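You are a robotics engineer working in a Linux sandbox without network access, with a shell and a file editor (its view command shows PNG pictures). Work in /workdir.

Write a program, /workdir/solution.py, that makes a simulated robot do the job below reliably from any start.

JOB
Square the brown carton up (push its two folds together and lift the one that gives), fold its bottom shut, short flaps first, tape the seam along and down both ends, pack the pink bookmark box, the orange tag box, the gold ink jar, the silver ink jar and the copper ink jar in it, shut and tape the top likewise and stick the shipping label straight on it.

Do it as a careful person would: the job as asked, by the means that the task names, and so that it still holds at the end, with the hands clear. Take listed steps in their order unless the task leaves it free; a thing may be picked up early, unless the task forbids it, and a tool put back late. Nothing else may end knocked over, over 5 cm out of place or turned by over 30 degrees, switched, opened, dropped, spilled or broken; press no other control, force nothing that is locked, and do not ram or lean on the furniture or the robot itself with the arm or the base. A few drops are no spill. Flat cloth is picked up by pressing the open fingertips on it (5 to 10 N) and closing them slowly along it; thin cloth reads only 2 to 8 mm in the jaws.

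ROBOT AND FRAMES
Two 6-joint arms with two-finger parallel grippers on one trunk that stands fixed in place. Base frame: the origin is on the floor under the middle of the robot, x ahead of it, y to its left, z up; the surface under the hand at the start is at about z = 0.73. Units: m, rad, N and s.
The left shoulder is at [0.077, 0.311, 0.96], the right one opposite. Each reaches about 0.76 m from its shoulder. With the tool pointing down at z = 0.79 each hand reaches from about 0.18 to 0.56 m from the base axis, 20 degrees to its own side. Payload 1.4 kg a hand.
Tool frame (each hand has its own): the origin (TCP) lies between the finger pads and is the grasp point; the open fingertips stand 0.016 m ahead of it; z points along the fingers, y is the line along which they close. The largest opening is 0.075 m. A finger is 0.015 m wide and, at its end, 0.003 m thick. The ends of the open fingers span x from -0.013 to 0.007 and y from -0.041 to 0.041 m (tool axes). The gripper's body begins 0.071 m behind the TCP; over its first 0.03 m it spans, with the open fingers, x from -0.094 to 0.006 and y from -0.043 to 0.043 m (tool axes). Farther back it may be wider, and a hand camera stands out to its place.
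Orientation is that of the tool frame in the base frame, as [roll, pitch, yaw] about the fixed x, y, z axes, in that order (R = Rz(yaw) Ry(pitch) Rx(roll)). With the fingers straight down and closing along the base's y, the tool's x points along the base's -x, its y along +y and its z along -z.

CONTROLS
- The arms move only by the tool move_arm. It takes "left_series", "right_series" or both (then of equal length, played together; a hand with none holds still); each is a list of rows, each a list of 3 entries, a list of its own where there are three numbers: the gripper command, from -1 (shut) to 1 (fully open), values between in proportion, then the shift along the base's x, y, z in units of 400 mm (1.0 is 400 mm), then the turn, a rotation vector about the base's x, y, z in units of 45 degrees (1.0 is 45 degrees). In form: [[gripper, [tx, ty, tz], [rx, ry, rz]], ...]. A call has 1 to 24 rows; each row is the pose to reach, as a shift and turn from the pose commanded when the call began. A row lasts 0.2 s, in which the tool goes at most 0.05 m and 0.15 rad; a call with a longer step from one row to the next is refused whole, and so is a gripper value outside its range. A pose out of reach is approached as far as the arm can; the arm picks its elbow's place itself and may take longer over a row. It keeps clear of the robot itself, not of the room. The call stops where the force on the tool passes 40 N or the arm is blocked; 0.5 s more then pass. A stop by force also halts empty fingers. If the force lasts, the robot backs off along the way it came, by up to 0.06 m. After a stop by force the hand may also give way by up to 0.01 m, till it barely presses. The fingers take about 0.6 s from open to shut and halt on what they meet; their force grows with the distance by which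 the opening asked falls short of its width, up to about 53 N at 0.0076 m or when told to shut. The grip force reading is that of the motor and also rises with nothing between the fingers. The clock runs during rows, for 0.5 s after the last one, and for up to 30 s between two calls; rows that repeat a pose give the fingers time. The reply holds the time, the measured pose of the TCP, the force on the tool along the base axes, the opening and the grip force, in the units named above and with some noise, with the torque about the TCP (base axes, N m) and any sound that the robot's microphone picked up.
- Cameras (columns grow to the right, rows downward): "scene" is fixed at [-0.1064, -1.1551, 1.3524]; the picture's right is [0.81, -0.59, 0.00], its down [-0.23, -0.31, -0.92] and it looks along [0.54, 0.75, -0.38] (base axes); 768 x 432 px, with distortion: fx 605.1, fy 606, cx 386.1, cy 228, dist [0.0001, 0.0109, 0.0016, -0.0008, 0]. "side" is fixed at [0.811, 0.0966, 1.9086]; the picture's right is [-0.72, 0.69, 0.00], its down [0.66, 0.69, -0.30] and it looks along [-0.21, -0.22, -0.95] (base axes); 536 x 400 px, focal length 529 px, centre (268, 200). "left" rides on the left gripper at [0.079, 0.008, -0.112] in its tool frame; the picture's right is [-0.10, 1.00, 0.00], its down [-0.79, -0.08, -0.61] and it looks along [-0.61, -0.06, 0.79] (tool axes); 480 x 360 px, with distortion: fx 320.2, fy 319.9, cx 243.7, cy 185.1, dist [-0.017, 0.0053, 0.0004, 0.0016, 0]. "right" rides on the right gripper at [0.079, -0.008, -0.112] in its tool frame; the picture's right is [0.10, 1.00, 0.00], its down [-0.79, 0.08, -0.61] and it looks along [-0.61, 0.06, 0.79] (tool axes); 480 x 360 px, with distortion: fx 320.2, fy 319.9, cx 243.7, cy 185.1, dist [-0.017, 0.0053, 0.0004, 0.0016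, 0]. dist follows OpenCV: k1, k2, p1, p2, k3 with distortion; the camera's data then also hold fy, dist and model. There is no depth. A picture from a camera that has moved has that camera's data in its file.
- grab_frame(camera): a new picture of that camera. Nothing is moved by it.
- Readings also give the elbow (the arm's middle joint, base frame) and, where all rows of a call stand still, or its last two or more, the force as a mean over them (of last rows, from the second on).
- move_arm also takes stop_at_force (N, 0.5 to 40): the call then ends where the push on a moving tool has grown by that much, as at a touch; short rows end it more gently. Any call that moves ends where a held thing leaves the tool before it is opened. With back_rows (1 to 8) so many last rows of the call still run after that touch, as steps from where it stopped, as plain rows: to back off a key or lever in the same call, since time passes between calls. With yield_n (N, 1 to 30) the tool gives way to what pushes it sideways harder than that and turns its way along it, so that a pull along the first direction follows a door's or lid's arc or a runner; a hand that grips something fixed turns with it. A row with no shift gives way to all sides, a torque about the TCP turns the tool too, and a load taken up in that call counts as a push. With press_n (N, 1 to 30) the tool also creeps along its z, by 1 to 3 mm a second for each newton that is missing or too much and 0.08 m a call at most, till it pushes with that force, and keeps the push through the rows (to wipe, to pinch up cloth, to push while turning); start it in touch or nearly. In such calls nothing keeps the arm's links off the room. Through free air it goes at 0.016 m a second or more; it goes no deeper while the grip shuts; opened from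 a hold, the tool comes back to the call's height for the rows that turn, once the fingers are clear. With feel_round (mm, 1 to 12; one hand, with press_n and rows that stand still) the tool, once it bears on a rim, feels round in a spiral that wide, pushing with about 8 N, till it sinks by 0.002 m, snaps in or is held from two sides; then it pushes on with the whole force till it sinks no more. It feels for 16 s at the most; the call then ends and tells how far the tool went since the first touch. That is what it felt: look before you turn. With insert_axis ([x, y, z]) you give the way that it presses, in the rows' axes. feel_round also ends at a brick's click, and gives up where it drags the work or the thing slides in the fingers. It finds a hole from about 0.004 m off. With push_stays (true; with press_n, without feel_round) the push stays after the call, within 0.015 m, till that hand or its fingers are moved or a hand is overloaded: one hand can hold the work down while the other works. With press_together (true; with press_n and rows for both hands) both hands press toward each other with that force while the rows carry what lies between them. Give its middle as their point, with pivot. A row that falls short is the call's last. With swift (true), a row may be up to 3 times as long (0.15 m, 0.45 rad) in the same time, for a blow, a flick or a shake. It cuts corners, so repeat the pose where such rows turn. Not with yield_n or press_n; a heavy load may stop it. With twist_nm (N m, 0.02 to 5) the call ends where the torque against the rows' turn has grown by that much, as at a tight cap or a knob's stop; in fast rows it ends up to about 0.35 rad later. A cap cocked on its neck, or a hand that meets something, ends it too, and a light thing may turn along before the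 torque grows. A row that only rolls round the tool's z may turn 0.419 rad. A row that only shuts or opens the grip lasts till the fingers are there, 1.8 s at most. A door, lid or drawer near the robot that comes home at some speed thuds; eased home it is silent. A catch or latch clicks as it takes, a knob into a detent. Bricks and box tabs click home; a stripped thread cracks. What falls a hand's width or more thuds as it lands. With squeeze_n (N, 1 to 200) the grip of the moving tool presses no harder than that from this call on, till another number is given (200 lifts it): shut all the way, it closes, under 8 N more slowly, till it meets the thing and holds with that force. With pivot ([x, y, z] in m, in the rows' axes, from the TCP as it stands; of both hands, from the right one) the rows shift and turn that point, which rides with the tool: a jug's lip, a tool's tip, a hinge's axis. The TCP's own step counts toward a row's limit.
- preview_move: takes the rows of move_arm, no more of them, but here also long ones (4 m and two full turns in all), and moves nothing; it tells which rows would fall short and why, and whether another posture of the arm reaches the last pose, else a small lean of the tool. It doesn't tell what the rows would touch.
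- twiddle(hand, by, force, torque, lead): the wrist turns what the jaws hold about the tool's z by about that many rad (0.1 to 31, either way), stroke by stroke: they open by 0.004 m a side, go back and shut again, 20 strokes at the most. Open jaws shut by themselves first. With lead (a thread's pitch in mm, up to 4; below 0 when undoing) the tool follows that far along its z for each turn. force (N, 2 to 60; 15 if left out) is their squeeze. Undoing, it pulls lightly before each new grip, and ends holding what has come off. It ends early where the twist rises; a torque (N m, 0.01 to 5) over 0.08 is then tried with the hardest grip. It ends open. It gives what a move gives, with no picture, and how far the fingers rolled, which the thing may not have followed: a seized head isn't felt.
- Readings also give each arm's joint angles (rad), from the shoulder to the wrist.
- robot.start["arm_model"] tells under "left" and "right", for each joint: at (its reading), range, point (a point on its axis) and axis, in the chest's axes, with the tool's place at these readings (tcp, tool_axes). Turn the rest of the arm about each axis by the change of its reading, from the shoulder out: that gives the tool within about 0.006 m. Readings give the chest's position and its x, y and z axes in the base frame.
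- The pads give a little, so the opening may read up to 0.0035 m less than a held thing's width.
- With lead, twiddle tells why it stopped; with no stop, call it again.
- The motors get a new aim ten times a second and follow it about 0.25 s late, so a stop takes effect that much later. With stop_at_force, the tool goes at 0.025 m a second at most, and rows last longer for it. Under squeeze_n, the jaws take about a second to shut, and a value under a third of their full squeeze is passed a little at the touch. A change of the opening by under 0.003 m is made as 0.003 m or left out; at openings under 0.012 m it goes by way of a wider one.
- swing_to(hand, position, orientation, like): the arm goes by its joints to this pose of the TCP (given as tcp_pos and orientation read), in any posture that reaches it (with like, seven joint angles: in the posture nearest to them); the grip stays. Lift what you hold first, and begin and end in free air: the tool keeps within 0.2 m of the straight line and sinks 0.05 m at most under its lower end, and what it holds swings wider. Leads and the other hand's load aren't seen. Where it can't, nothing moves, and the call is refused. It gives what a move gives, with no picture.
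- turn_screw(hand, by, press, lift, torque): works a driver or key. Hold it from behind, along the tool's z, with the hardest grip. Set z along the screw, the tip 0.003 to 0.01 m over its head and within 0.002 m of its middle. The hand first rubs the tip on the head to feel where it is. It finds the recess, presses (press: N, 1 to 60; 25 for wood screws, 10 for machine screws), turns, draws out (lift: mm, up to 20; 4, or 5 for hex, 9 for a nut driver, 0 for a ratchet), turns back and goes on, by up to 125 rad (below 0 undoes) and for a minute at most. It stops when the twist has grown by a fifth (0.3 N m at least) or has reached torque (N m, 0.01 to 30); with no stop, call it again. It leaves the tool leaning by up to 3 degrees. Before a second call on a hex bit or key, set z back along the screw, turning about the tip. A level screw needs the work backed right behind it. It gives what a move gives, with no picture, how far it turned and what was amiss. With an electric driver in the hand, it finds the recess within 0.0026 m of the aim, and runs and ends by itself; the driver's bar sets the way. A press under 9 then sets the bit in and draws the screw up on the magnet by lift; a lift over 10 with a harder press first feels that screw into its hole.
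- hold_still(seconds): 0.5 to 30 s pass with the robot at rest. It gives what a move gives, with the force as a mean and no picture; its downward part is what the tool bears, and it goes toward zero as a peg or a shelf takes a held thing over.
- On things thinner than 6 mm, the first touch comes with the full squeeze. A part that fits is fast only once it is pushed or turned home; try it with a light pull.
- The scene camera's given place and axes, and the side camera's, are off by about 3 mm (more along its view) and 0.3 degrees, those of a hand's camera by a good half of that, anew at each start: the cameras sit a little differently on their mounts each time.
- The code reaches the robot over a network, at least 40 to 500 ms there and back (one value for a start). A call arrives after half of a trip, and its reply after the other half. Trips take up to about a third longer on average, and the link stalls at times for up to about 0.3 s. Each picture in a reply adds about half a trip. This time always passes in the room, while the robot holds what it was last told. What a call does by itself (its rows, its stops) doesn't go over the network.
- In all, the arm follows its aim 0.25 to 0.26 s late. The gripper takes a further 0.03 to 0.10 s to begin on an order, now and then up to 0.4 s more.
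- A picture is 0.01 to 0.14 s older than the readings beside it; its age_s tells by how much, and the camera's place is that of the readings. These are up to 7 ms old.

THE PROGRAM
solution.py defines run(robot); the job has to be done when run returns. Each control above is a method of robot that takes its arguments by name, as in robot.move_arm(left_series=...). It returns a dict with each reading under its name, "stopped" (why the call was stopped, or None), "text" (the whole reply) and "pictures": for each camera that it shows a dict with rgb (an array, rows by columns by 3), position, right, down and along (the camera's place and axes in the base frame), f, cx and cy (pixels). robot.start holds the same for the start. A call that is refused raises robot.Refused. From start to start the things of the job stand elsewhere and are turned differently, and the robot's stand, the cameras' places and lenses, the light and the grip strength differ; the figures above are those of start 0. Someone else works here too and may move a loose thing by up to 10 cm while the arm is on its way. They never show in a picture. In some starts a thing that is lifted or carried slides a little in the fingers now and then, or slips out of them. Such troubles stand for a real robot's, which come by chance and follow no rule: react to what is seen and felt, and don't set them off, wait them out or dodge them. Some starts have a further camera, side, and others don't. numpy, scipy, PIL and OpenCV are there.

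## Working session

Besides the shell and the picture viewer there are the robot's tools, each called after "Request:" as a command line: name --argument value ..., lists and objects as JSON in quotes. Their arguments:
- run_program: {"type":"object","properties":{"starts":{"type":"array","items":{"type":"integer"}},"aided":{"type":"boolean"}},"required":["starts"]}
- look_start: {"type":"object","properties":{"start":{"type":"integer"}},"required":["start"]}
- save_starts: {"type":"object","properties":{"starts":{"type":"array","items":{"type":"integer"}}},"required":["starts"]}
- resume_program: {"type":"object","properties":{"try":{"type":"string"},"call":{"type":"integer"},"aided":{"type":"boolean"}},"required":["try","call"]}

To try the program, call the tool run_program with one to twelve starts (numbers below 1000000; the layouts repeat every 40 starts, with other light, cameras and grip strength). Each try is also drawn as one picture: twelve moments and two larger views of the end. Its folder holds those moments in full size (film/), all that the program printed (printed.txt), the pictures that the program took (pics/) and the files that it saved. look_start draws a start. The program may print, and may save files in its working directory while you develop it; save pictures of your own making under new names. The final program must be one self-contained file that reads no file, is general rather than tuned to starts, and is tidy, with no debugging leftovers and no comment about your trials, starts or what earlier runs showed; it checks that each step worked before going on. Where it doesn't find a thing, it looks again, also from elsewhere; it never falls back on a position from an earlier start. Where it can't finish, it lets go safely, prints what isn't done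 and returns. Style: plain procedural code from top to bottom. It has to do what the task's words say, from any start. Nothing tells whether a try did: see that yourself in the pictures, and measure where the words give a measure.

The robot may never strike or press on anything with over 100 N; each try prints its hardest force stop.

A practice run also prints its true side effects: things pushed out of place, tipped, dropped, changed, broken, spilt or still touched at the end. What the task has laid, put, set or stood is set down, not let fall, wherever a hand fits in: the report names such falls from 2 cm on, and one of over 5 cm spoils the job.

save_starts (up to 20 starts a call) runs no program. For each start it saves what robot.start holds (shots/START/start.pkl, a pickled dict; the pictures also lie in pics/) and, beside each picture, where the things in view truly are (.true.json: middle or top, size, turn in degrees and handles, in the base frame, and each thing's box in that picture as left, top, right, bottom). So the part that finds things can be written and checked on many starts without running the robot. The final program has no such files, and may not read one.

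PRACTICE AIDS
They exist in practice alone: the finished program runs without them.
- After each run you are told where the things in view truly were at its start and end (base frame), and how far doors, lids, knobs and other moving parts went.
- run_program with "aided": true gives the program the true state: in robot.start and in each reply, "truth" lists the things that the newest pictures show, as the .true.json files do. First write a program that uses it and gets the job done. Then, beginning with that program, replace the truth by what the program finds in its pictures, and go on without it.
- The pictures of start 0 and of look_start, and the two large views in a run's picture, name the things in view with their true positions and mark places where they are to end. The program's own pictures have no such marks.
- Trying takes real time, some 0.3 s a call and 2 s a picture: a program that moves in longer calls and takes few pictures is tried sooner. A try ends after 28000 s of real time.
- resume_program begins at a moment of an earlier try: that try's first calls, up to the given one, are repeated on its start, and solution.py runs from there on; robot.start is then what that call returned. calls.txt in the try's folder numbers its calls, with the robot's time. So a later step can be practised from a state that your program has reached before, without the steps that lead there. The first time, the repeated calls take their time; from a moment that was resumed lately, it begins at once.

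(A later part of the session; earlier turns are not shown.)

```bash
cd /workdir && cat src/base.py
```

```text
import numpy as np
import cv2
from scipy.ndimage import map_coordinates
from scipy.optimize import least_squares
from scipy.spatial.transform import Rotation

S = {}
HANDS = ('left', 'right')
OTHER = {'left': 'right', 'right': 'left'}
EX, EY, EZ = np.eye(3)
TABLE = 0.73
LOW = np.array([-2.58, -1.535, 0.035, -1.535, -1.535, -2.059])
HIGH = np.array([2.58, 2.059, 3.05, 1.535, 1.535, 2.059])
DRAG = np.radians([0.42, 1.0, 1.0, 1.0, 1.1, 0.85])
STIFF = np.array([80.0, 80.0, 80.0, 10.0, 10.0, 10.0])
TIP = np.array([0.001, 0.0, 0.016])
TIP_CORNERS = np.array([[x, y, 0.016] for x in (-0.004, 0.007) for y in (-0.002, 0.002)])


class Trouble(Exception):
    pass


# ---------------------------------------------------------------- geometry

def vec(*a):
    return np.array(a, float)


def unit(v):
    v = np.asarray(v, float)
    return v / np.linalg.norm(v)


def heading(deg):
    return vec(np.cos(np.radians(deg)), np.sin(np.radians(deg)), 0)


def bearing(v):
    return np.degrees(np.arctan2(v[1], v[0]))


def wrap(deg, period=360):
    return (deg + period / 2) % period - period / 2


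def from_rotvec(v):
    a = np.sqrt(v[0] * v[0] + v[1] * v[1] + v[2] * v[2])
    if a < 1e-12:
        return np.eye(3)
    K = np.array([[0, -v[2], v[1]], [v[2], 0, -v[0]], [-v[1], v[0], 0]]) / a
    return np.eye(3) + np.sin(a) * K + (1 - np.cos(a)) * K @ K


def rot(axis, deg):
    return from_rotvec(unit(axis) * np.radians(deg))


def turns(axis, a):
    """Rotations about base axis number axis, for an array of angles."""
    M, i, j = np.zeros(np.shape(a) + (3, 3)), (axis + 1) % 3, (axis + 2) % 3
    M[..., axis, axis] = 1
    M[..., i, i] = M[..., j, j] = np.cos(a)
    M[..., j, i], M[..., i, j] = np.sin(a), -np.sin(a)
    return M


def rotvec(R):
    return Rotation.from_matrix(R).as_rotvec()


def cross(a, b):
    return vec(a[1] * b[2] - a[2] * b[1], a[2] * b[0] - a[0] * b[2], a[0] * b[1] - a[1] * b[0])


def frame(z, x):
    z = unit(z)
    x = unit(np.asarray(x, float) - z * np.dot(x, z))
    return np.stack([x, cross(z, x), z], 1)


def between(a, b, t):
    return a[0] + (b[0] - a[0]) * t, from_rotvec(rotvec(b[1] @ a[1].T) * t) @ a[1]


def shifted(a, by):
    return a[0] + by, a[1]


def within(outer, inner):
    return outer[0] + outer[1] @ inner[0], outer[1] @ inner[1]


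def tip_at(p, R, tip=TIP):
    return np.asarray(p, float) - R @ tip, R


def touching(p, R, into):
    """The tool pose whose shut fingertips just meet a surface at p, pressing along into."""
    ahead = ((TIP_CORNERS - TIP) @ (into @ R)[..., None]).max(-2)
    return p - ahead * into - R @ TIP, R


# ---------------------------------------------------------------- the arms' model

def shoulder(hand):
    return vec(0.06, 0.3 if hand == 'left' else -0.3, 0.96)


def links(hand, q):
    """Elbow, wrist and tool pose of the nominal arm at these joint angles."""
    turn, upper, lower = turns(2, q[..., 0]), q[..., 1, None], q[..., 1, None] + q[..., 2, None] - 0.2402
    ahead = turn[..., 0]
    elbow = shoulder(hand) + (0.02 + 0.264 * np.sin(upper)) * ahead + 0.264 * np.cos(upper) * EZ
    wrist = elbow + 0.2522 * (np.sin(lower) * ahead + np.cos(lower) * EZ)
    link = turn @ turns(1, q[..., 1] + q[..., 2] + q[..., 3] - np.pi / 2)
    R = (link @ turns(2, q[..., 4]) @ turns(0, q[..., 5]))[..., ::-1] * vec(-1, 1, 1)
    return elbow, wrist, wrist + 0.074 * link[..., 0] + 0.1663 * R[..., 2] + 0.044 * R[..., 0], R


def forward(hand, q):
    return links(hand, q)[2:]


def inverse(hand, p, R):
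    """The joint angles of the nominal arm for a tool pose; the elbow comes out beyond straight where it is too far."""
    x, z = R[..., 0], R[..., 2]
    w = p - 0.1663 * z - 0.044 * x - shoulder(hand)
    q1 = np.arctan2(w[..., 1], w[..., 0])
    turn = turns(2, q1)
    q5 = np.arcsin(np.clip((z * turn[..., 1]).sum(-1), -1, 1))
    pitch = (np.arctan2(-z[..., 2], (z * turn[..., 0]).sum(-1)) + 2) % (2 * np.pi) - 2
    link = turn @ turns(1, pitch) @ turns(2, q5)
    q6 = np.arctan2((x * link[..., 1]).sum(-1), -(x * link[..., 2]).sum(-1))
    r, h = np.hypot(w[..., 0], w[..., 1]) - 0.02 - 0.074 * np.cos(pitch), w[..., 2] + 0.074 * np.sin(pitch)
    c = (r * r + h * h - 0.264 ** 2 - 0.2522 ** 2) / (2 * 0.264 * 0.2522)
    bend = np.where(c < 1, np.arccos(np.clip(c, -1, 1)), 1 - c)
    q2 = np.arctan2(r, h) - np.arctan2(0.2522 * np.sin(bend), 0.264 + 0.2522 * np.cos(bend))
    q3 = bend + 0.2402
    return np.stack([q1, q2, q3, pitch - (q2 + q3 - np.pi / 2), q5, q6], -1)


def true_pose(hand, q, fault=None):
    """Where the tool really is at these joint readings, given the arm's joint offsets and the shift and tilt of its base."""
    fault = S['fault'][hand] if fault is None else fault
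    p, R = forward(hand, q + fault[:6])
    B = from_rotvec(vec(fault[9], fault[10], 0))
    return shoulder(hand) + (p - shoulder(hand)) @ B.T + fault[6:9], B @ R


def joints(hand, p, R):
    """The joint readings that bring the tool to a true pose."""
    fault = S['fault'][hand]
    B = from_rotvec(vec(-fault[9], -fault[10], 0))
    return inverse(hand, shoulder(hand) + (p - fault[6:9] - shoulder(hand)) @ B.T, B @ R) - fault[:6]


def strain(hand, q, force, point):
    """How far the soft joints must be led for a point of the tool to push with this force."""
    p, R = forward(hand, q + np.vstack([np.zeros(6), np.eye(6) * 1e-4]))
    tips = p + R @ point
    return (tips[1:] - tips[0]) @ force / 1e-4 / STIFF


def sag(hand, q, push):
    return strain(hand, q, push, S['point'][hand]) + strain(hand, q, S['load'][hand][3] * EZ, S['load'][hand][:3])


def lead(hand, at, force, point=TIP):
    """How far the tool's aim must lie beyond a pose for a point of it to push with this force."""
    q = joints(hand, *at)
    return np.linalg.norm(forward(hand, q + strain(hand, q, force, point))[0] - forward(hand, q)[0])


def slack(q):
    """How far the joints stay from their ends (rad); below 0 they are out of range."""
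    return np.minimum(np.minimum(q - LOW, HIGH - q).min(-1), q[..., 2] - 0.45)


def room(hand, p, R):
    return slack(joints(hand, p, R))


def read_pose(hand, reply=None):
    r = reply or S['last']
    return vec(*r[hand + '_tcp_pos']), Rotation.from_euler('xyz', r[hand + '_orientation']).as_matrix()


def read_joints(hand):
    return inverse(hand, *read_pose(hand))


def pose(hand):
    return true_pose(hand, read_joints(hand))


def goal(hand):
    return true_pose(hand, S['want'][hand])


def tip(hand):
    p, R = pose(hand)
    return p + R @ S['point'][hand]


def lag(hand):
    p, R = goal(hand)
    return np.linalg.norm(tip(hand) - p - R @ S['point'][hand])


def width(hand):
    return S['last'][hand + '_gripper_width']


# ---------------------------------------------------------------- moving

def begin(robot):
    S.update(robot=robot, last=robot.start, things={}, at={}, maybe=[], taken={}, packed=[], astray=set(), attempt=0, laid=False, heard='', cast={}, nudge={}, fixed=[name for name in robot.start['pictures'] if name not in HANDS])
    for key in ('aim', 'want'):
        S[key] = {h: read_joints(h) for h in HANDS}
    for key, n in (('fault', 11), ('way', 6), ('trim', 6), ('push', 3), ('load', 4), ('held', (0, 4))):
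        S[key] = {h: np.zeros(n) for h in HANDS}
    S['grip'] = {h: 1.0 for h in HANDS}
    S['point'] = {h: TIP for h in HANDS}


def steps(a, b, step, turn):
    return max(1, int(np.ceil(max(np.linalg.norm(b[0] - a[0]) / step, np.linalg.norm(rotvec(b[1] @ a[1].T)) / turn))))


def play(plan, **options):
    """Runs equally long lists of (joint angles, push) for one hand or both, leading each joint by its friction and load."""
    aims = {}
    for h, path in plan.items():
        if min(slack(q) for q, _ in path) < min(0.02, slack(S['want'][h]) - 0.03):
            raise Trouble('a pose is out of the %s arm\'s reach' % h)
    for h, path in plan.items():
        aims[h] = [forward(h, S['aim'][h])]
        for q, push in path:
            S['way'][h] = np.clip(S['way'][h] + (q - S['want'][h]) / 0.005, -1, 1)
            S['trim'][h] = S['trim'][h] * np.exp(-np.abs(q - S['want'][h]).max() / 0.6)
            more = DRAG * S['way'][h] + S['trim'][h] + sag(h, q, push)
            aims[h].append(forward(h, np.clip(q + more, np.maximum(LOW + 0.01, vec(-9, -9, 0.3, -9, -9, -9)), HIGH - 0.01)))
            S['want'][h], S['push'][h] = q, push
    rows = []
    for i in range(len(path)):
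        n = max(steps(a[i], a[i + 1], 0.049, 0.147) for a in aims.values())
        rows += [{h: between(a[i], a[i + 1], (k + 1) / n) for h, a in aims.items()} for k in range(n)]
    for i in range(0, len(rows), 24):
        series = {}
        for h in plan:
            p0, R0 = forward(h, S['aim'][h])
            series[h + '_series'] = [[float(S['grip'][h]), ((row[h][0] - p0) / 0.4).tolist(), (rotvec(row[h][1] @ R0.T) / (np.pi / 4)).tolist()]
                                     for row in rows[i:i + 24]]
            S['aim'][h] = inverse(h, *rows[i:i + 24][-1][h])
        reply = S['last'] = S['robot'].move_arm(**series, **options)
        trace(reply, plan)
        S['heard'] += str(reply.get('heard'))
        if reply['stopped'] or 'out of reach' in reply['text']:
            take_stock(plan, reply['stopped'])
            return False
    return True


def take_stock(moved, stopped):
    """After a call has ended early. A stop takes the lead off both arms, so the one that stood by has to press down anew."""
    for hand in HANDS:
        q = read_joints(hand)
        if stopped:
            S['aim'][hand] = q
        elif hand in moved:
            S['aim'][hand] = q + DRAG * np.sign(S['aim'][hand] - q) + sag(hand, q, S['push'][hand])
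            S['astray'].add(hand)
        if hand in moved:
            S['want'][hand] = q
            for key in ('way', 'trim', 'push'):
                S[key][hand] = S[key][hand] * 0
    for hand in HANDS:
        if stopped and S['push'][hand].any():
            S['push'][hand] = S['push'][hand] * EZ
            stay(hand)
    S['last']['stopped'] = stopped


def anchor(hand):
    """Gives a hand in free air its aim outright, since rows only shift the aim and it is not known exactly once a row has fallen short."""
    p, R = forward(hand, S['aim'][hand])
    try:
        S['last'] = S['robot'].swing_to(hand=hand, position=p.tolist(), orientation=Rotation.from_matrix(R).as_euler('xyz').tolist(),
                                        like=S['last'][hand + '_joint angles'])
    except S['robot'].Refused as why:
        log('anchor refused', why)
        return
    log('anchor', hand)
    trace(S['last'], [hand])
    S['astray'].discard(hand)
    if S['last']['stopped']:
        take_stock([hand], S['last']['stopped'])


def move(step=0.03, turn=0.12, rest=1, options=None, **ways):
    """Moves one hand or both along straight lines through lists of (place, axes) or (place, axes, push); two lists go together."""
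    count, plan = max(len(w) for w in ways.values()), {h: [] for h in ways}
    for h, way in ways.items():
        way = [goal(h) + (S['push'][h],)] + list(way) + [way[-1]] * (count - len(way))
        for i in range(count):
            way[i + 1] = (tuple(way[i + 1]) + way[i][2:])[:3]
        ways[h] = way
    for i in range(count):
        n = max(max(steps(w[i], w[i + 1], step, turn), int(np.ceil(np.linalg.norm(w[i + 1][2] - w[i][2]) / 2))) for w in ways.values())
        for h, w in ways.items():
            plan[h] += [(joints(h, *between(w[i], w[i + 1], t)), w[i][2] + (w[i + 1][2] - w[i][2]) * t) for t in np.arange(1, n + 1) / n]
    return play({h: path + path[-1:] * rest for h, path in plan.items()}, **(options or {}))


def go(hand, *poses, **kw):
    return move(**{hand: poses}, **kw)


def must(done, what):
    if not done:
        raise Trouble(what)


def push(**forces):
    return move(**{h: [goal(h) + (f,)] for h, f in forces.items()})


def press(hand, at, force):
    """Presses down at a pose with as much of a force as the soft arm gives without taking itself for blocked."""
    force = min(force, force * 0.075 / (lead(hand, at, -force * EZ, S['point'][hand]) + 1e-9))
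    must(any(go(hand, at + (-share * force * EZ,), step=0.01) for share in (1, 0.7)), 'the %s hand cannot press there' % hand)


def stay(*hands, rows=2, **options):
    return play({h: [(S['want'][h], S['push'][h])] * rows for h in hands}, **options)


def settle(*hands, tol=0.0015, tries=3):
    """Leads the joints of hands in free air on till they stand where they are wanted."""
    for _ in range(tries):
        off = [h for h in hands if lag(h) > tol]
        if not off:
            return
        for h in off:
            miss = S['want'][h] - read_joints(h)
            miss[np.abs(miss) < 0.002] = 0
            way = S['way'][h]
            S['trim'][h] = np.clip(S['trim'][h] + 0.8 * miss * np.abs(way), -0.12, 0.12)
            S['way'][h] = np.where(miss == 0, way, np.sign(miss) * np.where(way * miss > 0, 1, 0.7))
        stay(*off)


def open_to(hand, opening):
    """Sets the opening that the fingers take with the next move."""
    S['grip'][hand] = np.clip(opening / 0.0375 - 1, -1, 1)


def grip(hand, opening, rows=3, **options):
    open_to(hand, opening)
    stay(hand, rows=rows, **options)
    return width(hand)


# ---------------------------------------------------------------- planning

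def box(middle, axes, half):
    return np.asarray(middle, float), axes, np.asarray(half, float)


def obstacles(*but):
    """The table, the robot's trunk and the known things as boxes, without those named."""
    fixed = [box([0.7, 0, TABLE - 0.2], np.eye(3), [0.55, 2, 0.2]), box([-0.12, 0, 0.59], np.eye(3), [0.3, 0.42, 0.3]),
             box([-0.19, 0, 0.9], np.eye(3), [0.3, 0.35, 0.1])]
    return fixed + [b for name, boxes in S['things'].items() if name not in but for b in boxes]


def hand_shape(hand, opening=None):
    """Balls that cover a hand and what it holds: tool x, y, z, radius and the gap that each should keep."""
    half = ((S['grip'][hand] + 1) * 0.0375 if opening is None else opening) / 2
    balls = []
    for d in np.arange(0.012, 0.088, 0.005):
        thick = 0.002 + 0.176 * d + 0.18 * max(0, d - 0.025)
        balls += [[x, y, 0.016 - d, 0, 0.13 * d] for x in (0.007, -0.004 - 0.9 * d) for y in (-half - thick, half + thick)]
    balls += [[0.002 - 0.45 * d, side * (half + 0.36 * d - 0.012), 0.016 - d, 0.01, 0.008] for d in (0.05, 0.072) for side in (-1, 1)]
    balls += [[x, y, -0.086, 0.016, 0.012] for x in (-0.08, -0.056, -0.032, -0.008) for y in (-0.03, 0, 0.03)]
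    balls += [[0.079, 0, -0.115, 0.02, 0.012], [0.05, 0, -0.125, 0.01, 0.012], [0.02, 0, -0.13, 0.012, 0.012]]
    balls += [[-0.044, 0, z, 0.036, 0.015] for z in (-0.125, -0.166, -0.2)]
    return np.vstack([balls, np.c_[S['held'][hand], np.full(len(S['held'][hand]), 0.012)]])


def arm_balls(hand, q, shape):
    """The middles of the balls of a hand and its arm at joint readings q, with their radii and gaps."""
    p, R = true_pose(hand, q)
    q = q + S['fault'][hand][:6]
    elbow, wrist = links(hand, q)[:2]
    link = turns(2, q[..., 0]) @ turns(1, q[..., 1] + q[..., 2] + q[..., 3] - np.pi / 2)
    motor = [wrist + link @ vec(x, 0, z) for x, z in ((0.074, 0.052), (0.074, 0.084), (0.035, 0.03))]
    arm = np.stack(motor + [wrist + (elbow - wrist) * t for t in (0, 0.25, 0.5, 0.75, 1)] + [elbow + (shoulder(hand) - elbow) * t for t in (0.2, 0.4)], -2)
    middles = np.concatenate([p[..., None, :] + shape[:, :3] @ R.swapaxes(-1, -2), arm], -2)
    return middles, np.r_[shape[:, 3], [0.033] * 3, [0.045] * 4, [0.06, 0.06, 0.05]], np.r_[shape[:, 4], [0.02] * 10]


def gaps(middles, boxes):
    """The distance of points from the nearest box; below 0 inside."""
    flat = middles.reshape(-1, 3).astype(np.float32)
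    best = np.full(len(flat), np.inf, np.float32)
    for middle, axes, half in boxes:
        d = np.abs(flat @ axes.astype(np.float32) - (middle @ axes).astype(np.float32)) - half.astype(np.float32)
        outside = np.maximum(d, 0)
        best = np.minimum(best, np.sqrt(np.einsum('ij,ij->i', outside, outside)) + np.minimum(np.maximum(np.maximum(d[:, 0], d[:, 1]), d[:, 2]), 0))
    return best.reshape(middles.shape[:-1])


def apart(middles, hand, q):
    """The distance of points from an arm that stands at q."""
    others, radii, _ = arm_balls(hand, q, hand_shape(hand))
    keep = np.r_[np.arange(0, 64, 7), np.arange(64, len(radii))]
    d = np.sqrt(np.maximum((middles ** 2).sum(-1)[..., None] - 2 * middles @ others[keep].T + (others[keep] ** 2).sum(-1), 0))
    return (d - np.maximum(radii[keep], 0.012)).min(-1)


def crowding(hand, q, other):
    """The least distance from the axis of one hand to that of the other arm; the robot stops where it falls to about 0.12."""
    lines = []
    for h, angles in ((hand, q), (OTHER[hand], other)):
        elbow, wrist, p, R = links(h, angles)
        lines.append([np.stack([p, p + R @ vec(-0.044, 0, -0.086), p + R @ vec(-0.044, 0, -0.166)], -2)[..., None, :],
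                      np.stack([elbow + (end - elbow) * t for end in (wrist, shoulder(h)) for t in np.arange(0, 0.9, 0.2)], -2)[..., None, :, :]])
    return np.minimum(*[np.linalg.norm(a[0] - b[1], axis=-1).min((-2, -1)) for a, b in (lines, lines[::-1])])


def give(hand, p, R, force):
    """About how far the soft wrist gives when the tool pushes with a force."""
    lever = p - links(hand, joints(hand, p, R))[1]
    return np.linalg.norm(np.cross(lever, force), axis=-1) * np.linalg.norm(lever, axis=-1) / STIFF[3]


def tool_axes():
    """Orientations of the tool all over the lower half of the sphere."""
    if 'axes' not in S:
        S['axes'] = np.array([rot(heading(az + 90), -tilt) @ frame(-EZ, heading(spin))
                              for tilt in range(0, 91, 10) for az in np.linspace(0, 360, int(24 * np.sin(np.radians(tilt))) + 1, endpoint=False)
                              for spin in range(0, 360, 20)])
    return S['axes']


def pose_costs(hand, p, R, boxes, other=None, opening=None, soft=()):
    """What speaks against each of many tool poses: joints near their ends, boxes and the other arm too near.
    The fingers' ends may touch the soft boxes."""
    q = joints(hand, p, R)
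    free = slack(q)
    cost, ok = np.full(len(q), np.inf), free > 0.08
    if ok.any():
        middles, radii, gap = arm_balls(hand, q[ok], hand_shape(hand, opening))
        d = gaps(middles, boxes)
        if len(soft):
            d[:, 12:] = np.minimum(d[:, 12:], gaps(middles[:, 12:], soft) + 0.003)
        wrist = np.linalg.norm((middles[:, -7] - shoulder(hand))[:, :2], axis=1)
        cost[ok] = (np.maximum(0.45 - free[ok], 0) / 0.25) ** 2 + (np.maximum(0.16 - wrist, 0) / 0.03) ** 2
        cost[ok] += (np.maximum(0.16 - np.linalg.norm(middles[:, 64:86] - shoulder(hand), axis=-1).min(-1), 0) / 0.02) ** 2
        if other is not None:
            d = np.minimum(d, apart(middles, OTHER[hand], other) - 0.01)
            cost[ok] += (np.maximum(0.16 - crowding(hand, q[ok], other), 0) / 0.01) ** 2
        clear = ((d - radii) / gap).min(-1)
        cost[ok] += (np.maximum(1.3 - clear, 0) / 0.6) ** 2 + (np.maximum(0.5 - clear, 0) / 0.12) ** 2
    return cost


def touches(at, into, **more):
    """A stage at which the shut fingertips meet a surface."""
    return dict(poses=touching(at, tool_axes(), into), opening=0, **more)


def pinches(at, normal, opening, **more):
    """A stage at which the fingers close along a normal."""
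    first = frame(cross(normal, vec(0.3, 0.2, 1)), normal)[:, [1, 0, 2]] * vec(-1, 1, 1)
    R = np.array([rot(normal, a) @ first * flip for a in range(0, 360, 5) for flip in (vec(1, 1, 1), vec(-1, -1, 1))])
    return dict(poses=(np.tile(at, (len(R), 1)), R), opening=opening, **more)


def plan(hand, stages):
    """Picks a tool pose for each stage, so that the hand keeps clear and turns little.
    A stage holds poses, opening and boxes, and perhaps soft (boxes), other (the other arm's joints),
    off (a shift that the tool must be able to make), force (with which it is to push) and extra (a cost for each pose)."""
    layers = []
    for stage in stages:
        p, R = stage['poses']
        cost = (give(hand, p, R, stage.get('force', np.zeros(3))) / 0.02) ** 2 + stage.get('extra', 0)
        for at in [p] + ([p + stage['off']] if 'off' in stage else []):
            cost = cost + pose_costs(hand, at, R, stage['boxes'], stage.get('other'), stage['opening'], stage.get('soft', ()))
        keep = np.argsort(cost)[:500]
        keep = keep[cost[keep] < 60]
        if not len(keep):
            return None, np.inf
        total, came = cost[keep], None
        if layers:
            before, sofar, _ = layers[-1]
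            swing = np.arccos(np.clip((R[keep].reshape(-1, 9) @ before[1].reshape(-1, 9).T - 1) / 2, -1, 1))
            options = sofar + (swing / 0.5) ** 2 + 0.6 * swing + 100 * (swing > 0.9)
            came, total = options.argmin(1), total + options.min(1)
        layers.append(((p[keep], R[keep]), total, came))
    k, poses = layers[-1][1].argmin(), []
    cost = layers[-1][1][k]
    for (p, R), _, came in layers[::-1]:
        poses.insert(0, (p[k], R[k]))
        k = k if came is None else came[k]
    return poses, cost


def easiest(hand, ways, boxes, opening=None):
    """Of (extra cost, list of poses), the list that the arm can follow most easily, with its cost."""
    p, R = [np.array([at[i] for _, way in ways for at in way]) for i in (0, 1)]
    costs = pose_costs(hand, p, R, boxes, None, opening).reshape(len(ways), -1).max(1) + [extra for extra, _ in ways]
    return ways[costs.argmin()][1], costs.min()


def joint_line(corners, step):
    path = [corners[0][None]]
    for a, b in zip(corners, corners[1:]):
        n = int(np.abs(b - a).max() / step) + 1
        path.append(a + (b - a) * np.arange(1, n + 1)[:, None] / n)
    return np.vstack(path)


def travel(hand, target, roughly=False):
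    """Takes a hand by its joints to a pose, on a way that keeps clear of the things and of the other arm.
    Where the robot will not go the whole way, it tries another; roughly, it is content with as far as it got."""
    for k in range(3):
        arrived = play({hand: [(q, np.zeros(3)) for q in free_way(hand, joints(hand, *target), k)]})
        if arrived and (hand in S['astray'] or (lag(hand) > 0.008 and hand not in S['taken'])):
            anchor(hand)
        if arrived or roughly:
            return
        must(not S['last']['stopped'], 'the %s arm was stopped on its way' % hand)
    raise Trouble('the %s arm does not get where it should' % hand)


def free_way(hand, q1, seed):
    """Joint angles that lead to q1 clear of everything; with seed 0, the straight way is among those tried."""
    boxes, shape = obstacles(), hand_shape(hand)
    shape = np.vstack([shape, np.r_[TIP, 0.008, 0]])

    def clearance(q):
        (middles, radii, _), other = arm_balls(hand, q, shape), S['want'][OTHER[hand]]
        return np.minimum((np.minimum(gaps(middles, boxes), apart(middles, OTHER[hand], other) - 0.01) - radii).min(-1), crowding(hand, q, other) - 0.125)

    q0 = S['want'][hand]
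    ends = np.maximum(clearance(np.array([q0, q1])), 0.004)
    ways, chance = [[q0, q1]][seed:], np.random.default_rng(seed)
    for k in range(80 * seed, 300):
        lift = [vec(0, -chance.uniform(0, 0.25 + k / 300), 0, 0, 0, 0) + chance.normal(0, 0.04 + k / 900, 6) for _ in range(2)]
        t = chance.uniform(0, 0.4, 2) * (k % 2)
        ways.append([q0, q0 + (q1 - q0) * t[0] + lift[0], q1 + (q0 - q1) * t[1] + lift[1], q1])
    best = -np.inf, None
    for way in sorted(ways, key=lambda w: np.linalg.norm(np.diff(w, axis=0), axis=1).sum()):
        q = joint_line(way, 0.04)[1:]
        if slack(q).min() < min(0.08, slack(q0), slack(q1)):
            continue
        need = np.minimum(0.03, np.minimum(ends[0] - 0.003 + 0.06 * np.abs(q - q0).max(1), ends[1] - 0.003 + 0.06 * np.abs(q - q1).max(1)))
        best = max(best, ((clearance(q) - need).min(), way), key=lambda b: b[0])
        if best[0] >= 0:
            break
    log('travel', hand, round(best[0], 3), ends.round(3))
    if best[0] < -0.02:
        raise Trouble('the %s arm finds no free way' % hand)
    q = joint_line(best[1], 0.1)
    if hand in S['taken']:
        # What is carried is kept low, so that it does not fall far if it slips.
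        lower, i = q + np.arange(0, 0.6, 0.025)[:, None, None] * vec(0, 1, 0, -1, 0, 0), np.arange(len(q))
        depth = ((clearance(lower[1:]) > 0.035) & (slack(lower[1:]) >= np.minimum(slack(q), 0.15))).cumprod(0).sum(0) * (i > 0) * (i < i[-1])
        q = lower[(depth + 3 * np.abs(i - i[:, None])).min(1), i]
    return list(q[1:]) + [q1]


def let_off(hand):
    """Notes that a hand holds nothing."""
    S['held'][hand], S['load'][hand] = np.zeros((0, 4)), np.zeros(4)
    S['taken'].pop(hand, None)


def withdraw(hand, by, step=0.03):
    """Shifts the fingertips, leaning the tool as far as the arm needs to get there."""
    p, R = goal(hand)
    axis = cross(p - shoulder(hand), EZ)
    poses = [tip_at(p + R @ TIP + by, rot(axis, lean) @ R) for lean in (0, 6, -6, 12, -12, 18, 26, 34)]
    return go(hand, max(poses, key=lambda pose: min(room(hand, *pose), 0.15)) + (np.zeros(3),), step=step)


def park(hand):
    way = heading(10 if hand == 'left' else -25)
    travel(hand, tip_at(shoulder(hand) + 0.33 * way + 0.03 * EZ, frame(0.5 * way - EZ, -way)))


def camera_mount(hand):
    """The hand camera's place and its axes (right, down, along) in the tool frame."""
    s = 1 if hand == 'left' else -1
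    right, along = vec(-0.10 * s, 1, 0), unit(vec(-0.61, -0.06 * s, 0.79))
    right = unit(right - along * (right @ along))
    return vec(0.079, 0.008 * s, -0.112), np.stack([right, cross(along, right), along], 1)


def aim_camera(hand, target, toward, distance):
    """Brings a hand's camera to look at a target, as nearly along toward as the arm allows."""
    at, axes = camera_mount(hand)
    sight = unit(axes @ vec(0, -0.22, 1))
    R = np.concatenate([tool_axes()] * 3)
    far = distance * np.repeat([1, 0.85, 1.2], len(tool_axes()))
    p = target - far[:, None] * (R @ sight) - R @ at
    cost = pose_costs(hand, p, R, obstacles(), S['want'][OTHER[hand]], 0.075) + 12 * (1 - R @ sight @ unit(toward)) + np.abs(far / distance - 1) * 2
    i = cost.argmin()
    log('aim', hand, cost[i].round(1), (R[i] @ sight).round(2), far[i])
    travel(hand, (p[i], R[i]), roughly=True)
```

```bash
cd /workdir && cat src/things.py && cat src/main.py && cat src/dbg.py exp/common.py exp/full.py
```

```text
# ---------------------------------------------------------------- how the things look

TITLES = {'flat': 'flat carton', 'tray': 'tray', 'gun': 'tape gun', 'label': 'shipping label', 'pink': 'pink bookmark box', 'orange': 'orange tag box',
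          'gold': 'gold ink jar', 'silver': 'silver ink jar', 'copper': 'copper ink jar'}
# For each thing the step and the turns with which it is sought, and the share of its outline that must be found.
SEARCH = {'flat': (0.012, np.arange(0, 180, 8), 0.55), 'tray': (0.012, np.arange(0, 180, 8), 0.3), 'gun': (0.01, np.arange(0, 360, 8), 0.4),
          'label': (0.01, np.arange(-60, 61, 10), 0.45), 'pink': (0.008, np.arange(0, 180, 8), 0.45), 'orange': (0.008, np.arange(0, 180, 10), 0.45)}


def part(at, middle, half, colour, form=CUBE):
    return box(at[0] + at[1] @ middle, at[1], half), colour, form


def placed(x, z):
    return vec(x[0], x[1], z), rot(EZ, x[2])


def flat_carton(x):
    u = heading(x[2])
    return carton(vec(x[0], x[1], TABLE + 0.0061), np.stack([u, EZ, cross(u, EZ)], 1), 2, np.zeros(8))


def carton_parts(c):
    return [(plate, 'tan', CUBE) for plate in plates(c)]


def flat_parts(x, colour='card'):
    """The upper face of the flat carton."""
    every, thin = plates(flat_carton(x)), 0.0015
    return [(box(every[k][0] + thin * EZ - trim * every[k][1][:, 1], every[k][1], every[k][2] - vec(0, trim, thin)), colour, CUBE)
            for k, trim in ((1, 0), (2, 0), (5, 0.0004), (6, 0.0009), (9, 0.0004), (10, 0.0009))]


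def thing_parts(name, x):
    """The parts by which a loose thing is known, at a place and turn x."""
    at = placed(x, TABLE)
    if name == 'flat':
        return flat_parts(x)
    if name == 'gun':
        return [part(at, vec(-0.0023, 0.006, 0.03), (0.0536, 0.0536, 0.024), 'tape', DRUM), part(at, vec(-0.0023, 0.006, 0.054), (0.0355, 0.0355, 0.001), 'red', DRUM),
                part(at, vec(-0.1257, -0.0225, 0.0295), (0.0635, 0.01, 0.015), 'red')]
    if name == 'label':
        return [part(at, vec(0, 0, 0.0745), (0.051, 0.0387, 0.0002), 'white'), part(at, vec(0.036, 0, 0.037), (0.0535, 0.0586, 0.0366), 'grey')]
    if name == 'tray':
        return [part(at, vec(0, 0, 0.005), (0.125, 0.1, 0.005), 'green')]
    return [part(at, vec(0, 0, 0.003 + SIZES[name][2] / 2), SIZES[name] / 2, name)]


def known(*but):
    """The boxes of the things that may hide others."""
    return [b for name, boxes in S['things'].items() if name not in but + ('tray', 'beyond') for b in boxes]


def slops(views):
    return [(0.0015, 0.005) if view['name'] in HANDS else (0.002, 0.003) for view in views]


def doubt(information, yaw, lever):
    """How far a fitted thing may be off, from what is known of its place and, at this index, its turn."""
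    spread = np.sqrt(np.diag(np.linalg.inv(information)))
    return max(spread[0], spread[1], lever * np.radians(spread[yaw]))


def worth(view, points):
    """How well a view shows these points: its pixels to a metre there, less where it is aslant or they are hidden."""
    sight = points.mean(0) - view['pose'][0]
    return in_sight(view, points, []).mean() * view['K'][0, 0] * sight[2] ** 2 / np.linalg.norm(sight) ** 3


def close_up(view, points):
    return view['name'] in HANDS and worth(view, points) > 250 and view['pose'][1][2, 2] < -0.15


def find_jar(name, views, middle, extent):
    """The likeliest lid within an extent of a middle, and how sure that is.
    In a glare all metals look alike, so the metal counts for less where no other jar is in question or more views are of no help."""
    others, best = known(name), (vec(*middle[:2], 0), 0)
    lenient = all(jar in S['things'] for jar in JARS if jar != name) or extent[0] < 0.05 or len(views) > 9
    for view in views:
        for at, share, metal in lids(view):
            if np.all(np.abs(at[:2] - middle[:2]) < extent) and gaps(at - 0.03 * EZ, others) > 0.012 and in_sight(view, at[None], others)[0]:
                sureness = share / 0.66 * (1 if metal == name else 0.82 if lenient else 0.6)
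                best = max(best, (vec(*ranged(view, at)[:2], 0), sureness if close_up(view, at[None]) else sureness / 1.6), key=lambda fit: fit[1])
    log('  jar', name, best[0], 'sure %.2f' % best[1], error(name, best[0]))
    return best


def fit_thing(name, x, views):
    """Fits a thing near x in the two views that show that place best. Gives its place and turn, and how sure that is: from 1 on it can be grasped by it."""
    if name in JARS:
        return find_jar(name, views, x, (0.02, 0.02))
    points = corners([p[0] for p in thing_parts(name, x)])
    points = (points + points.mean(0)) / 2
    views = sorted(views, key=lambda view: worth(view, points))[::-1][:2]
    views = [view for view in views if worth(view, points) >= 0.5 * worth(views[0], points)]
    step, _, need = SEARCH[name]
    x, found, _, information = refine(lambda x: thing_parts(name, x), x, vec(0.02, 0.02, 10), views, known(name), slops(views), (1.2 * step, 0.006, 0.004, 0.003))
    off = doubt(information, 2, 0.18 if name == 'gun' else 0.1)
    log('  fit', name, x, 'found %.2f doubt %.1f' % (found, 1000 * off), [(v['name'], int(worth(v, points))) for v in views], error(name, x))
    return x, found / need if off < 0.004 and close_up(views[0], points) else min(found / need, 0.99) * min(1, 0.004 / off)


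def locate(name, views, middle, extent):
    if name in JARS:
        return find_jar(name, views, middle, extent)
    step, yaws, _ = SEARCH[name]
    peaks = search(lambda x: thing_parts(name, x)[:None if name == 'gun' else 1], views, [] if name == 'tray' else known(name), middle, extent, step, yaws, 3)
    fits = [fit_thing(name, x, views) for x in peaks]
    return max(zip(fits, (1.25, 1.05, 1)), key=lambda f: f[0][1] * f[1])[0]


def note(name, x, rise=0.0):
    """Keeps a thing's place and turn, and the room that it takes."""
    S['at'][name] = x
    if name == 'gun':
        p, G = lying_gun(x)
        S['things'][name] = [box(p, G, [0.05, 0.05, 0.027]), box(p + G @ vec(0.085, -0.04, 0), G, [0.032, 0.024, 0.027]),
                             box(p + G @ vec(-0.125, -0.025, 0), G, [0.065, 0.011, 0.015])]
    elif name == 'label':
        S['things'][name] = [part(placed(x, TABLE), middle, half, None)[0] for middle, half in
                             ((vec(0.033, 0, 0.0375), (0.059, 0.06, 0.0375)), (vec(-0.04, 0, 0.0745), (0.015, 0.042, 0.004)))]
    elif name == 'tray':
        S['things'][name] = [thing_parts(name, x)[0][0]]
    else:
        foot = TABLE + rise + (0.004 if gaps(vec(x[0], x[1], TABLE), S['things']['tray']) <= 0 else 0)
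        S['things'][name] = [box(*placed(x, foot + SIZES[name][2] / 2), SIZES[name] / 2)]


def look_down(target, lean=0.0, hand=None):
    """A view from above a place, by the camera of the nearer hand."""
    hand = hand or ('left' if target[1] > -0.08 else 'right')
    if np.linalg.norm((tip(OTHER[hand]) - target)[:2]) < 0.25:
        park(OTHER[hand])
    S['grip'][hand] = -1
    aim_camera(hand, vec(target[0], target[1], TABLE + 0.02), lean * EY - EZ, 0.34)
    return picture(hand)


def seek(name, views):
    """Finds a loose thing on the table, first near where it last was. Till the views show it well, more are taken:
    from above its likeliest place, and all over the table."""
    S['things'].pop(name, None)
    last = S['at'].get(name)
    spots = sorted([vec(x, y, 0) for x in (0.38, 0.58) for y in (-0.55, -0.2, 0.15)], key=lambda p: 0 if last is None else np.linalg.norm((p - last)[:2]))
    for k in range(0 if last is None else -3, 11):
        x, sureness = locate(name, views, last, (0.13, 0.13)) if k < 0 else locate(name, views, vec(0.5, -0.18), (0.32, 0.62))
        if sureness >= 1:
            return note(name, x)
        x = last if k == -3 else x
        target = spots[k // 2] if k > 0 and k % 2 else corners([p[0] for p in thing_parts(name, x)]).mean(0)
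        views.append(look_down(target, 0.25 * (0, 1, -1)[(k if k < 0 else k // 2) % 3]))
    raise Trouble('the %s is not to be found' % TITLES[name])


def recheck(name, hand):
    """Looks at a thing again from the hand that hovers over it. Gives the rigid motion by which it is off, or None if that is more than a little."""
    old, views, at, opening = S['at'][name], [picture(hand)], goal(hand), S['grip'][hand]
    x, sureness = fit_thing(name, old, views)
    if sureness < 1.2:
        x, sureness = max((x, sureness), locate(name, views, old, (0.12, 0.12)), key=lambda f: f[1])
    if sureness >= 1:
        note(name, x)
    else:
        seek(name, views + [picture(camera) for camera in S['fixed']])
        park(OTHER[hand])
    x = S['at'][name]
    turn = rot(EZ, 0 if name in JARS else wrap(x[2] - old[2], 180 if name in SIZES else 360))
    if np.linalg.norm((x - old)[:2]) > 0.015 or turn[0, 0] < 0.99:
        return None
    if sureness < 1:
        S['grip'][hand] = opening
        travel(hand, at)
        settle(hand)
    return vec(x[0], x[1], 0) - turn @ vec(old[0], old[1], 0), turn


def level(c):
    """The carton resting on the table, with the axis that is most nearly upright quite so."""
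    up = c['axes'][:, np.abs(c['axes'][2]).argmax()]
    return on_table(moved(c, from_rotvec(cross(up, EZ) * np.sign(up[2]))))


def altered(c, x):
    """The carton shifted, turned, sheared and with its flaps bent by the numbers x."""
    return dict(moved(c, from_rotvec(np.radians(x[3:6])), by=x[:3]), opened=c['opened'] + x[6], flaps=c['flaps'] + x[7:])


def flap_angle(c, k, views):
    """The angle at which the views show the edges of flap k best."""
    angles, others = np.arange(-20 if c['flaps'][k] < 25 else 28, 125, 4), known('carton')
    scores = -np.minimum(((angles - c['flaps'][k]) / 30) ** 2, 3)
    for i, angle in enumerate(angles):
        for view in views:
            line = contour(view, carton_parts(bent(c, [k], angle)), others, 0.007)
            if len(line['points']) > 3:
                miss, sure, pixel = edges(view, line, 0.003)
                scores[i] += (np.minimum(sure, 0.5) * np.exp(-0.5 * (miss / (pixel + 0.001)) ** 2) - 0.2).sum()
    return angles[scores.argmax()]


def fit_carton(c, views, wide=False):
    """The carton as the views show it near where it is thought to be, and the share of its outline that they show there."""
    feet = [k for k in range(8) if hinge(c, k)[3][2] < -0.5 and c['flaps'][k] < 25]
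    c = level(bent(c, feet, 0))
    if wide:
        x = search(lambda x: carton_parts(moved(c, rot(EZ, x[2]))), views, [], c['middle'], (0.13, 0.13), 0.012, np.arange(-42, 43, 7))[0]
        c = moved(c, rot(EZ, x[2]), by=vec(*(x[:2] - c['middle'][:2]), 0))
    spread = np.r_[0.015, 0.015, 0.001, 0.3, 0.3, 5, 0.3 if c['flaps'].max() > 80 else 4, np.where(c['flaps'] > 80, 0.01, np.where(np.isin(range(8), feet), 1, 3))]
    slop = [(0.0015, 0.005) if view['name'] in HANDS else (0.0008, 0.0008) for view in views]
    x, found, _, information = refine(lambda x: carton_parts(altered(c, x)), np.zeros(15), spread, views, known('carton'), slop, (0.018, 0.012, 0.007, 0.004, 0.003), blur=1)
    return level(altered(c, x)), found * min(1, 0.005 / doubt(information, 5, 0.09))


def carton_in_sight(hand):
    """The share of the carton's corners that a free hand's camera has before it."""
    place, axes = within(pose(hand), camera_mount(hand))
    x, y, z = ((corners(plates(S['carton'])) - place) @ axes).T
    return 0 if S['push'][hand].any() or len(S['held'][hand]) else np.mean((z > 0.06) & (np.abs(x) < 0.7 * z) & (y > -0.52 * z) & (y < 0.3 * z))


def guesses(c, effort):
    """What may have become of the carton, if it is not as it was thought to be."""
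    sheared = [reopened(c, angle) for angle in range(15, 125, 18)] if c['axes'][2, 1] > 0.9 and c['flaps'].max() < 25 else []
    return [c] + S['maybe'] + sheared + [moved(c, rot(EZ, turn)) for turn in (-85, 85) if effort]


def see_carton(loose=(), free=None, more=()):
    """Looks where the carton is, and at what angles its loose flaps stand. Gives how far it is from where it was thought to be.
    Where the views leave a doubt it looks again with every camera, and then from elsewhere with a free hand."""
    before, hand = S['carton'], max(HANDS, key=carton_in_sight)
    names = ['scene'] + [hand] * int(carton_in_sight(hand) > 0.25)
    views = [picture(name) for name in names] + list(more)
    for effort in range(4 if free else 2):
        c, found = fit_flat(views) if before['opened'] < 5 else fit_carton(before, views)
        if found < 0.72:
            fits = [(c, found + 0.03)] + [fit_carton(guess, views, True) for guess in guesses(before, effort) if guess['opened'] >= 5]
            if before['opened'] >= 5 and before['axes'][2, 1] > 0.9 and before['flaps'].max() < 25:
                fits.append(fit_flat(views))
            c, found = max(fits, key=lambda fit: fit[1] + 0.1 * (fit[0]['opened'] < 5))
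        for k in loose:
            c = bent(c, [k], flap_angle(c, k, views))
        if len(loose):
            c, found = fit_carton(c, views)
        c = judge(c, found, effort, views)
        if found > 0.62 - 0.04 * effort:
            note_carton(c)
            S['maybe'] = []
            return np.linalg.norm(folds(c) - folds(before), axis=1).max()
        if effort == 0:
            views += [picture(name) for name in S['fixed'] if name not in names]
        elif free:
            aim_camera(free, c['middle'], unit(c['middle'] - shoulder(free)) * (effort - 1) - EZ, 0.42)
            views.append(picture(free))
    raise Trouble('the carton is not as it should be')


def face_carton(hand, rise):
    S['grip'][hand] = -1
    aim_camera(hand, S['carton']['middle'] + rise * EZ, heading(-75) - 0.75 * EZ if hand == 'left' else heading(50) - 2 * EZ, 0.44 if hand == 'left' else 0.36)


def view_carton(loose=(), hand='left'):
    """Looks at the carton with the scene camera and that of a hand; at loose flaps, from above as well."""
    above = []
    if len(loose):
        face_carton('right', 0.06)
        above = [picture('right')]
        park('right')
    face_carton(hand, 0.05 * len(above))
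    see_carton(loose, 'right', above)
    park(hand)


# ---------------------------------------------------------------- the job

def let_go():
    """Puts back what the hands hold, frees them from the carton and parks them."""
    for hand in HANDS[::-1]:
        S['point'][hand] = TIP
        name, at = S['taken'].get(hand, (None, None))
        if name is None or width(hand) < 0.01:
            let_off(hand)
            name = None
            grip(hand, min(width(hand) + 0.015, 0.075) if width(hand) > 0.001 else 0, squeeze_n=200)
        try:
            if 'carton' in S and np.linalg.norm((tip(hand) - S['carton']['middle'])[:2]) < 0.2:
                if not name:
                    withdraw(hand, 0.015 * EZ - 0.05 * goal(hand)[1][:, 2])
                withdraw(hand, max(corners(plates(S['carton']))[:, 2].max() + 0.03 - tip(hand)[2], 0.01) * EZ)
            else:
                withdraw(hand, 0.03 * EZ)
        except Trouble:
            push(**{hand: 0 * EZ})
        if name:
            travel(hand, shifted(at, 0.04 * EZ))
            go(hand, at, step=0.008)
            grip(hand, min(width(hand) + 0.02, 0.075))
            let_off(hand)
            note(name, S['at'][name])
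            withdraw(hand, 0.05 * EZ)
    for hand in HANDS:
        park(hand)


def put_gun_back():
    shift_gun(S['home'])
    for hand in HANDS:
        park(hand)


STEPS = ([('finding the things', survey, ()), ('squaring the carton up', square_up, ()), ('standing it on its top', stand, (0,)),
          ('shutting and taping the bottom', seal, (0,)), ('turning the carton over', stand, (1,))]
         + [('packing the ' + TITLES[name], pack, (name,)) for name in SIZES]
         + [('shutting and taping the top', seal, (1,)), ('taking the label', take_label, ()), ('laying the label on', lay_label, ()),
            ('pressing the label on', press_label, ()), ('putting the tape gun back', put_gun_back, ())])


def attempt(what, step, arguments):
    """Tries a step several times, letting go after each failure. Tells whether it was done."""
    for S['attempt'] in range(TRIES):
        try:
            log('STEP', what, S.get('n'), S['last'].get('t'))
            step(*arguments)
            mark(what)
            return True
        except (Trouble, S['robot'].Refused) as trouble:
            print('While %s: %s.' % (what, trouble))
            log('TROUBLE', S.get('n'), trouble)
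        for _ in range(3):
            try:
                let_go()
                break
            except (Trouble, S['robot'].Refused) as trouble:
                print('While letting go: %s.' % trouble)
        if S['taken']:
            break
    return False


def work(steps):
    for i, step in enumerate(steps):
        if not attempt(*step):
            print('Not done: %s.' % '; '.join(what for what, _, _ in steps[i:]))
            return
    print('The carton is packed, taped and labelled.')
import pickle
REC = open('rec.pkl', 'wb')
LOG = open('log.txt', 'w')
np.set_printoptions(precision=4, suppress=True, linewidth=200, legacy='1.25')


def log(*a):
    print(*a, file=LOG, flush=True)


def slim(r):
    return {k: v for k, v in r.items() if k != 'pictures'}


def dump(*a):
    pickle.dump(a, REC)
    REC.flush()


def mine():
    return {k: v for k, v in S.items() if k not in ('robot', 'last', 'axes', 'n', 'cache', 'seen', 'fresh')}


def trace(r, plan):
    S['n'] = S.get('n', 0) + 1
    S['fresh'] = {}
    dump('move', S['n'], slim(r), mine(), list(plan))
    for h in plan:
        g, G = goal(h)
        log('  #%d %s' % (S['n'], h[0]), (tip(h) * 1000).round(0), 'e', ((tip(h) - g - G @ S['point'][h]) * 1000).round(0), 'F', np.round(r[h + '_wrist_force']), 'w%.1f/%.0f' % (1000 * r[h + '_gripper_width'], r[h + '_finger_force']), (r['stopped'] or '')[:70])
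    for line in r['text'].split('\n'):
        if not line.startswith(('t:', 'stop', 'left_', 'right_', 'chest', 'left joints', 'right joints')) and line:
            log('     !', line)


def truth():
    t = S['last'].get('truth') or []
    t = t['things'] if isinstance(t, dict) else t
    return {x['name']: x for x in t}


def wait(t):
    S['n'] = S.get('n', 0) + 1
    S['last'] = S['robot'].hold_still(seconds=t)


def mark(name):
    wait(0.5)
    dump('move', S['n'], slim(S['last']), mine(), [])
    log('MARK', name, S['n'])


def resume(robot, run, n):
    begin(robot)
    f = open('/workdir/runs/%s/rec.pkl' % run, 'rb')
    while True:
        try:
            r = pickle.load(f)
        except EOFError:
            break
        if r[0] == 'move' and r[1] <= n:
            S.update(r[3])
    S['n'] = n
    log('resumed', run, n, robot.start.get('t'))



def grab(name):
    S['n'] = S.get('n', 0) + 1
    r = S['robot'].grab_frame(camera=name)
    S['last'] = {**S['last'], **slim(r)}
    S.setdefault('seen', {}).update(truth()); S.setdefault('fresh', {}).update(truth())
    dump('snap', S['n'], name, r['pictures'][name], slim(S['last']), r.get('truth'), {h: np.copy(S['fault'][h]) for h in HANDS}, mine())
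    return r['pictures'][name]


SIDES = ('front', 'left', 'back', 'right')
NAMES = {'pink': 'pink bookmark box', 'orange': 'orange tag box', 'gold': 'gold ink jar', 'silver': 'silver ink jar', 'copper': 'copper ink jar'}

def yawed(deg):
    return rot(EZ, deg)

def truth_carton(t):
    """the carton in its own labelling, from the truth"""
    c = S.get('own') or carton([0, 0, 0], np.eye(3), 2, np.zeros(8))
    c = carton([0, 0, 0], np.eye(3), c['opened'], c['flaps'].copy())
    for n, s, o in (('back', -1, 180), ('left', 1, 0), ('right', 1, 0)):
        if 'brown carton %s wall' % n in t: c['opened'] = o + s * t['brown carton %s wall' % n]['now']
    names = ['brown carton %s wall' % s for s in SIDES] + ['brown carton %s %s flap' % (s, e) for e in ('bottom', 'top') for s in SIDES]
    names[0] = 'brown carton'
    for k in range(8):
        if names[4 + k] in t: c['flaps'][k] = t[names[4 + k]]['now']
    P, Q = [], []
    for i, (n, b) in enumerate(zip(names, plates(c))):
        if n in t:
            P.append(b[0]); Q.append(t[n]['centre'])
            if i > 3: P.append(hinge(c, i - 4)[0]); Q.append(t[n]['pivot'])
    if len(P) < 4: return None
    P, Q = np.array(P), np.array(Q)
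    R = Rotation.align_vectors(Q - Q.mean(0), P - P.mean(0))[0].as_matrix()
    c.update(axes=R, middle=Q.mean(0) - R @ P.mean(0))
    S['own'] = c
    return c

def true_x(name, t=None):
    t = S.get('seen', {}) if t is None else t
    if name == 'flat':
        c = truth_carton(t)
        return None if c is None else vec(*c['middle'][:2], bearing(c['axes'][:, 0]))
    full = {'gun': 'red tape gun', 'label': 'shipping label', **NAMES}.get(name)
    if full in t:
        x = t[full]; p = vec(*x['centre'])
        if name == 'gun': p = p + yawed(x['yaw']) @ vec(.039, .005, 0)
        return vec(p[0], p[1], x['yaw'] + (90 if name == 'label' else 0))

def error(name, x):
    t = true_x(name)
    return '' if t is None else 'ERR %.0f %.0f %.0f' % (*(1000 * (x - t)[:2]), 0 if name in JARS else wrap(x[2] - t[2], 360 if name in ('gun', 'flat') else 180))

def judge(c, found, i, views):
    t = truth_carton(S.get('fresh', {}))
    text = ''
    if t is not None:
        flip = np.diag(c['axes'].T @ t['axes']).round()
        text = 'ERR %s rot %s open %.0f flaps %s' % ((1000 * (c['middle'] - t['middle'])).round(0), np.degrees(rotvec(c['axes'] @ t['axes'].T)).round(0), c['opened'] - t['opened'], t['flaps'].round(0))
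    log('  see #%d' % S.get('n', 0), i, [v['name'][:2] for v in views], 'found %.2f' % found, (1000 * c['middle']).round(0), 'yaw %.0f open %.0f' % (bearing(c['axes'][:, 0]), c['opened']), c['flaps'].round(0), text)
    return c


TRIES = 6


def run(robot):
    begin(robot)
    work(STEPS)
```

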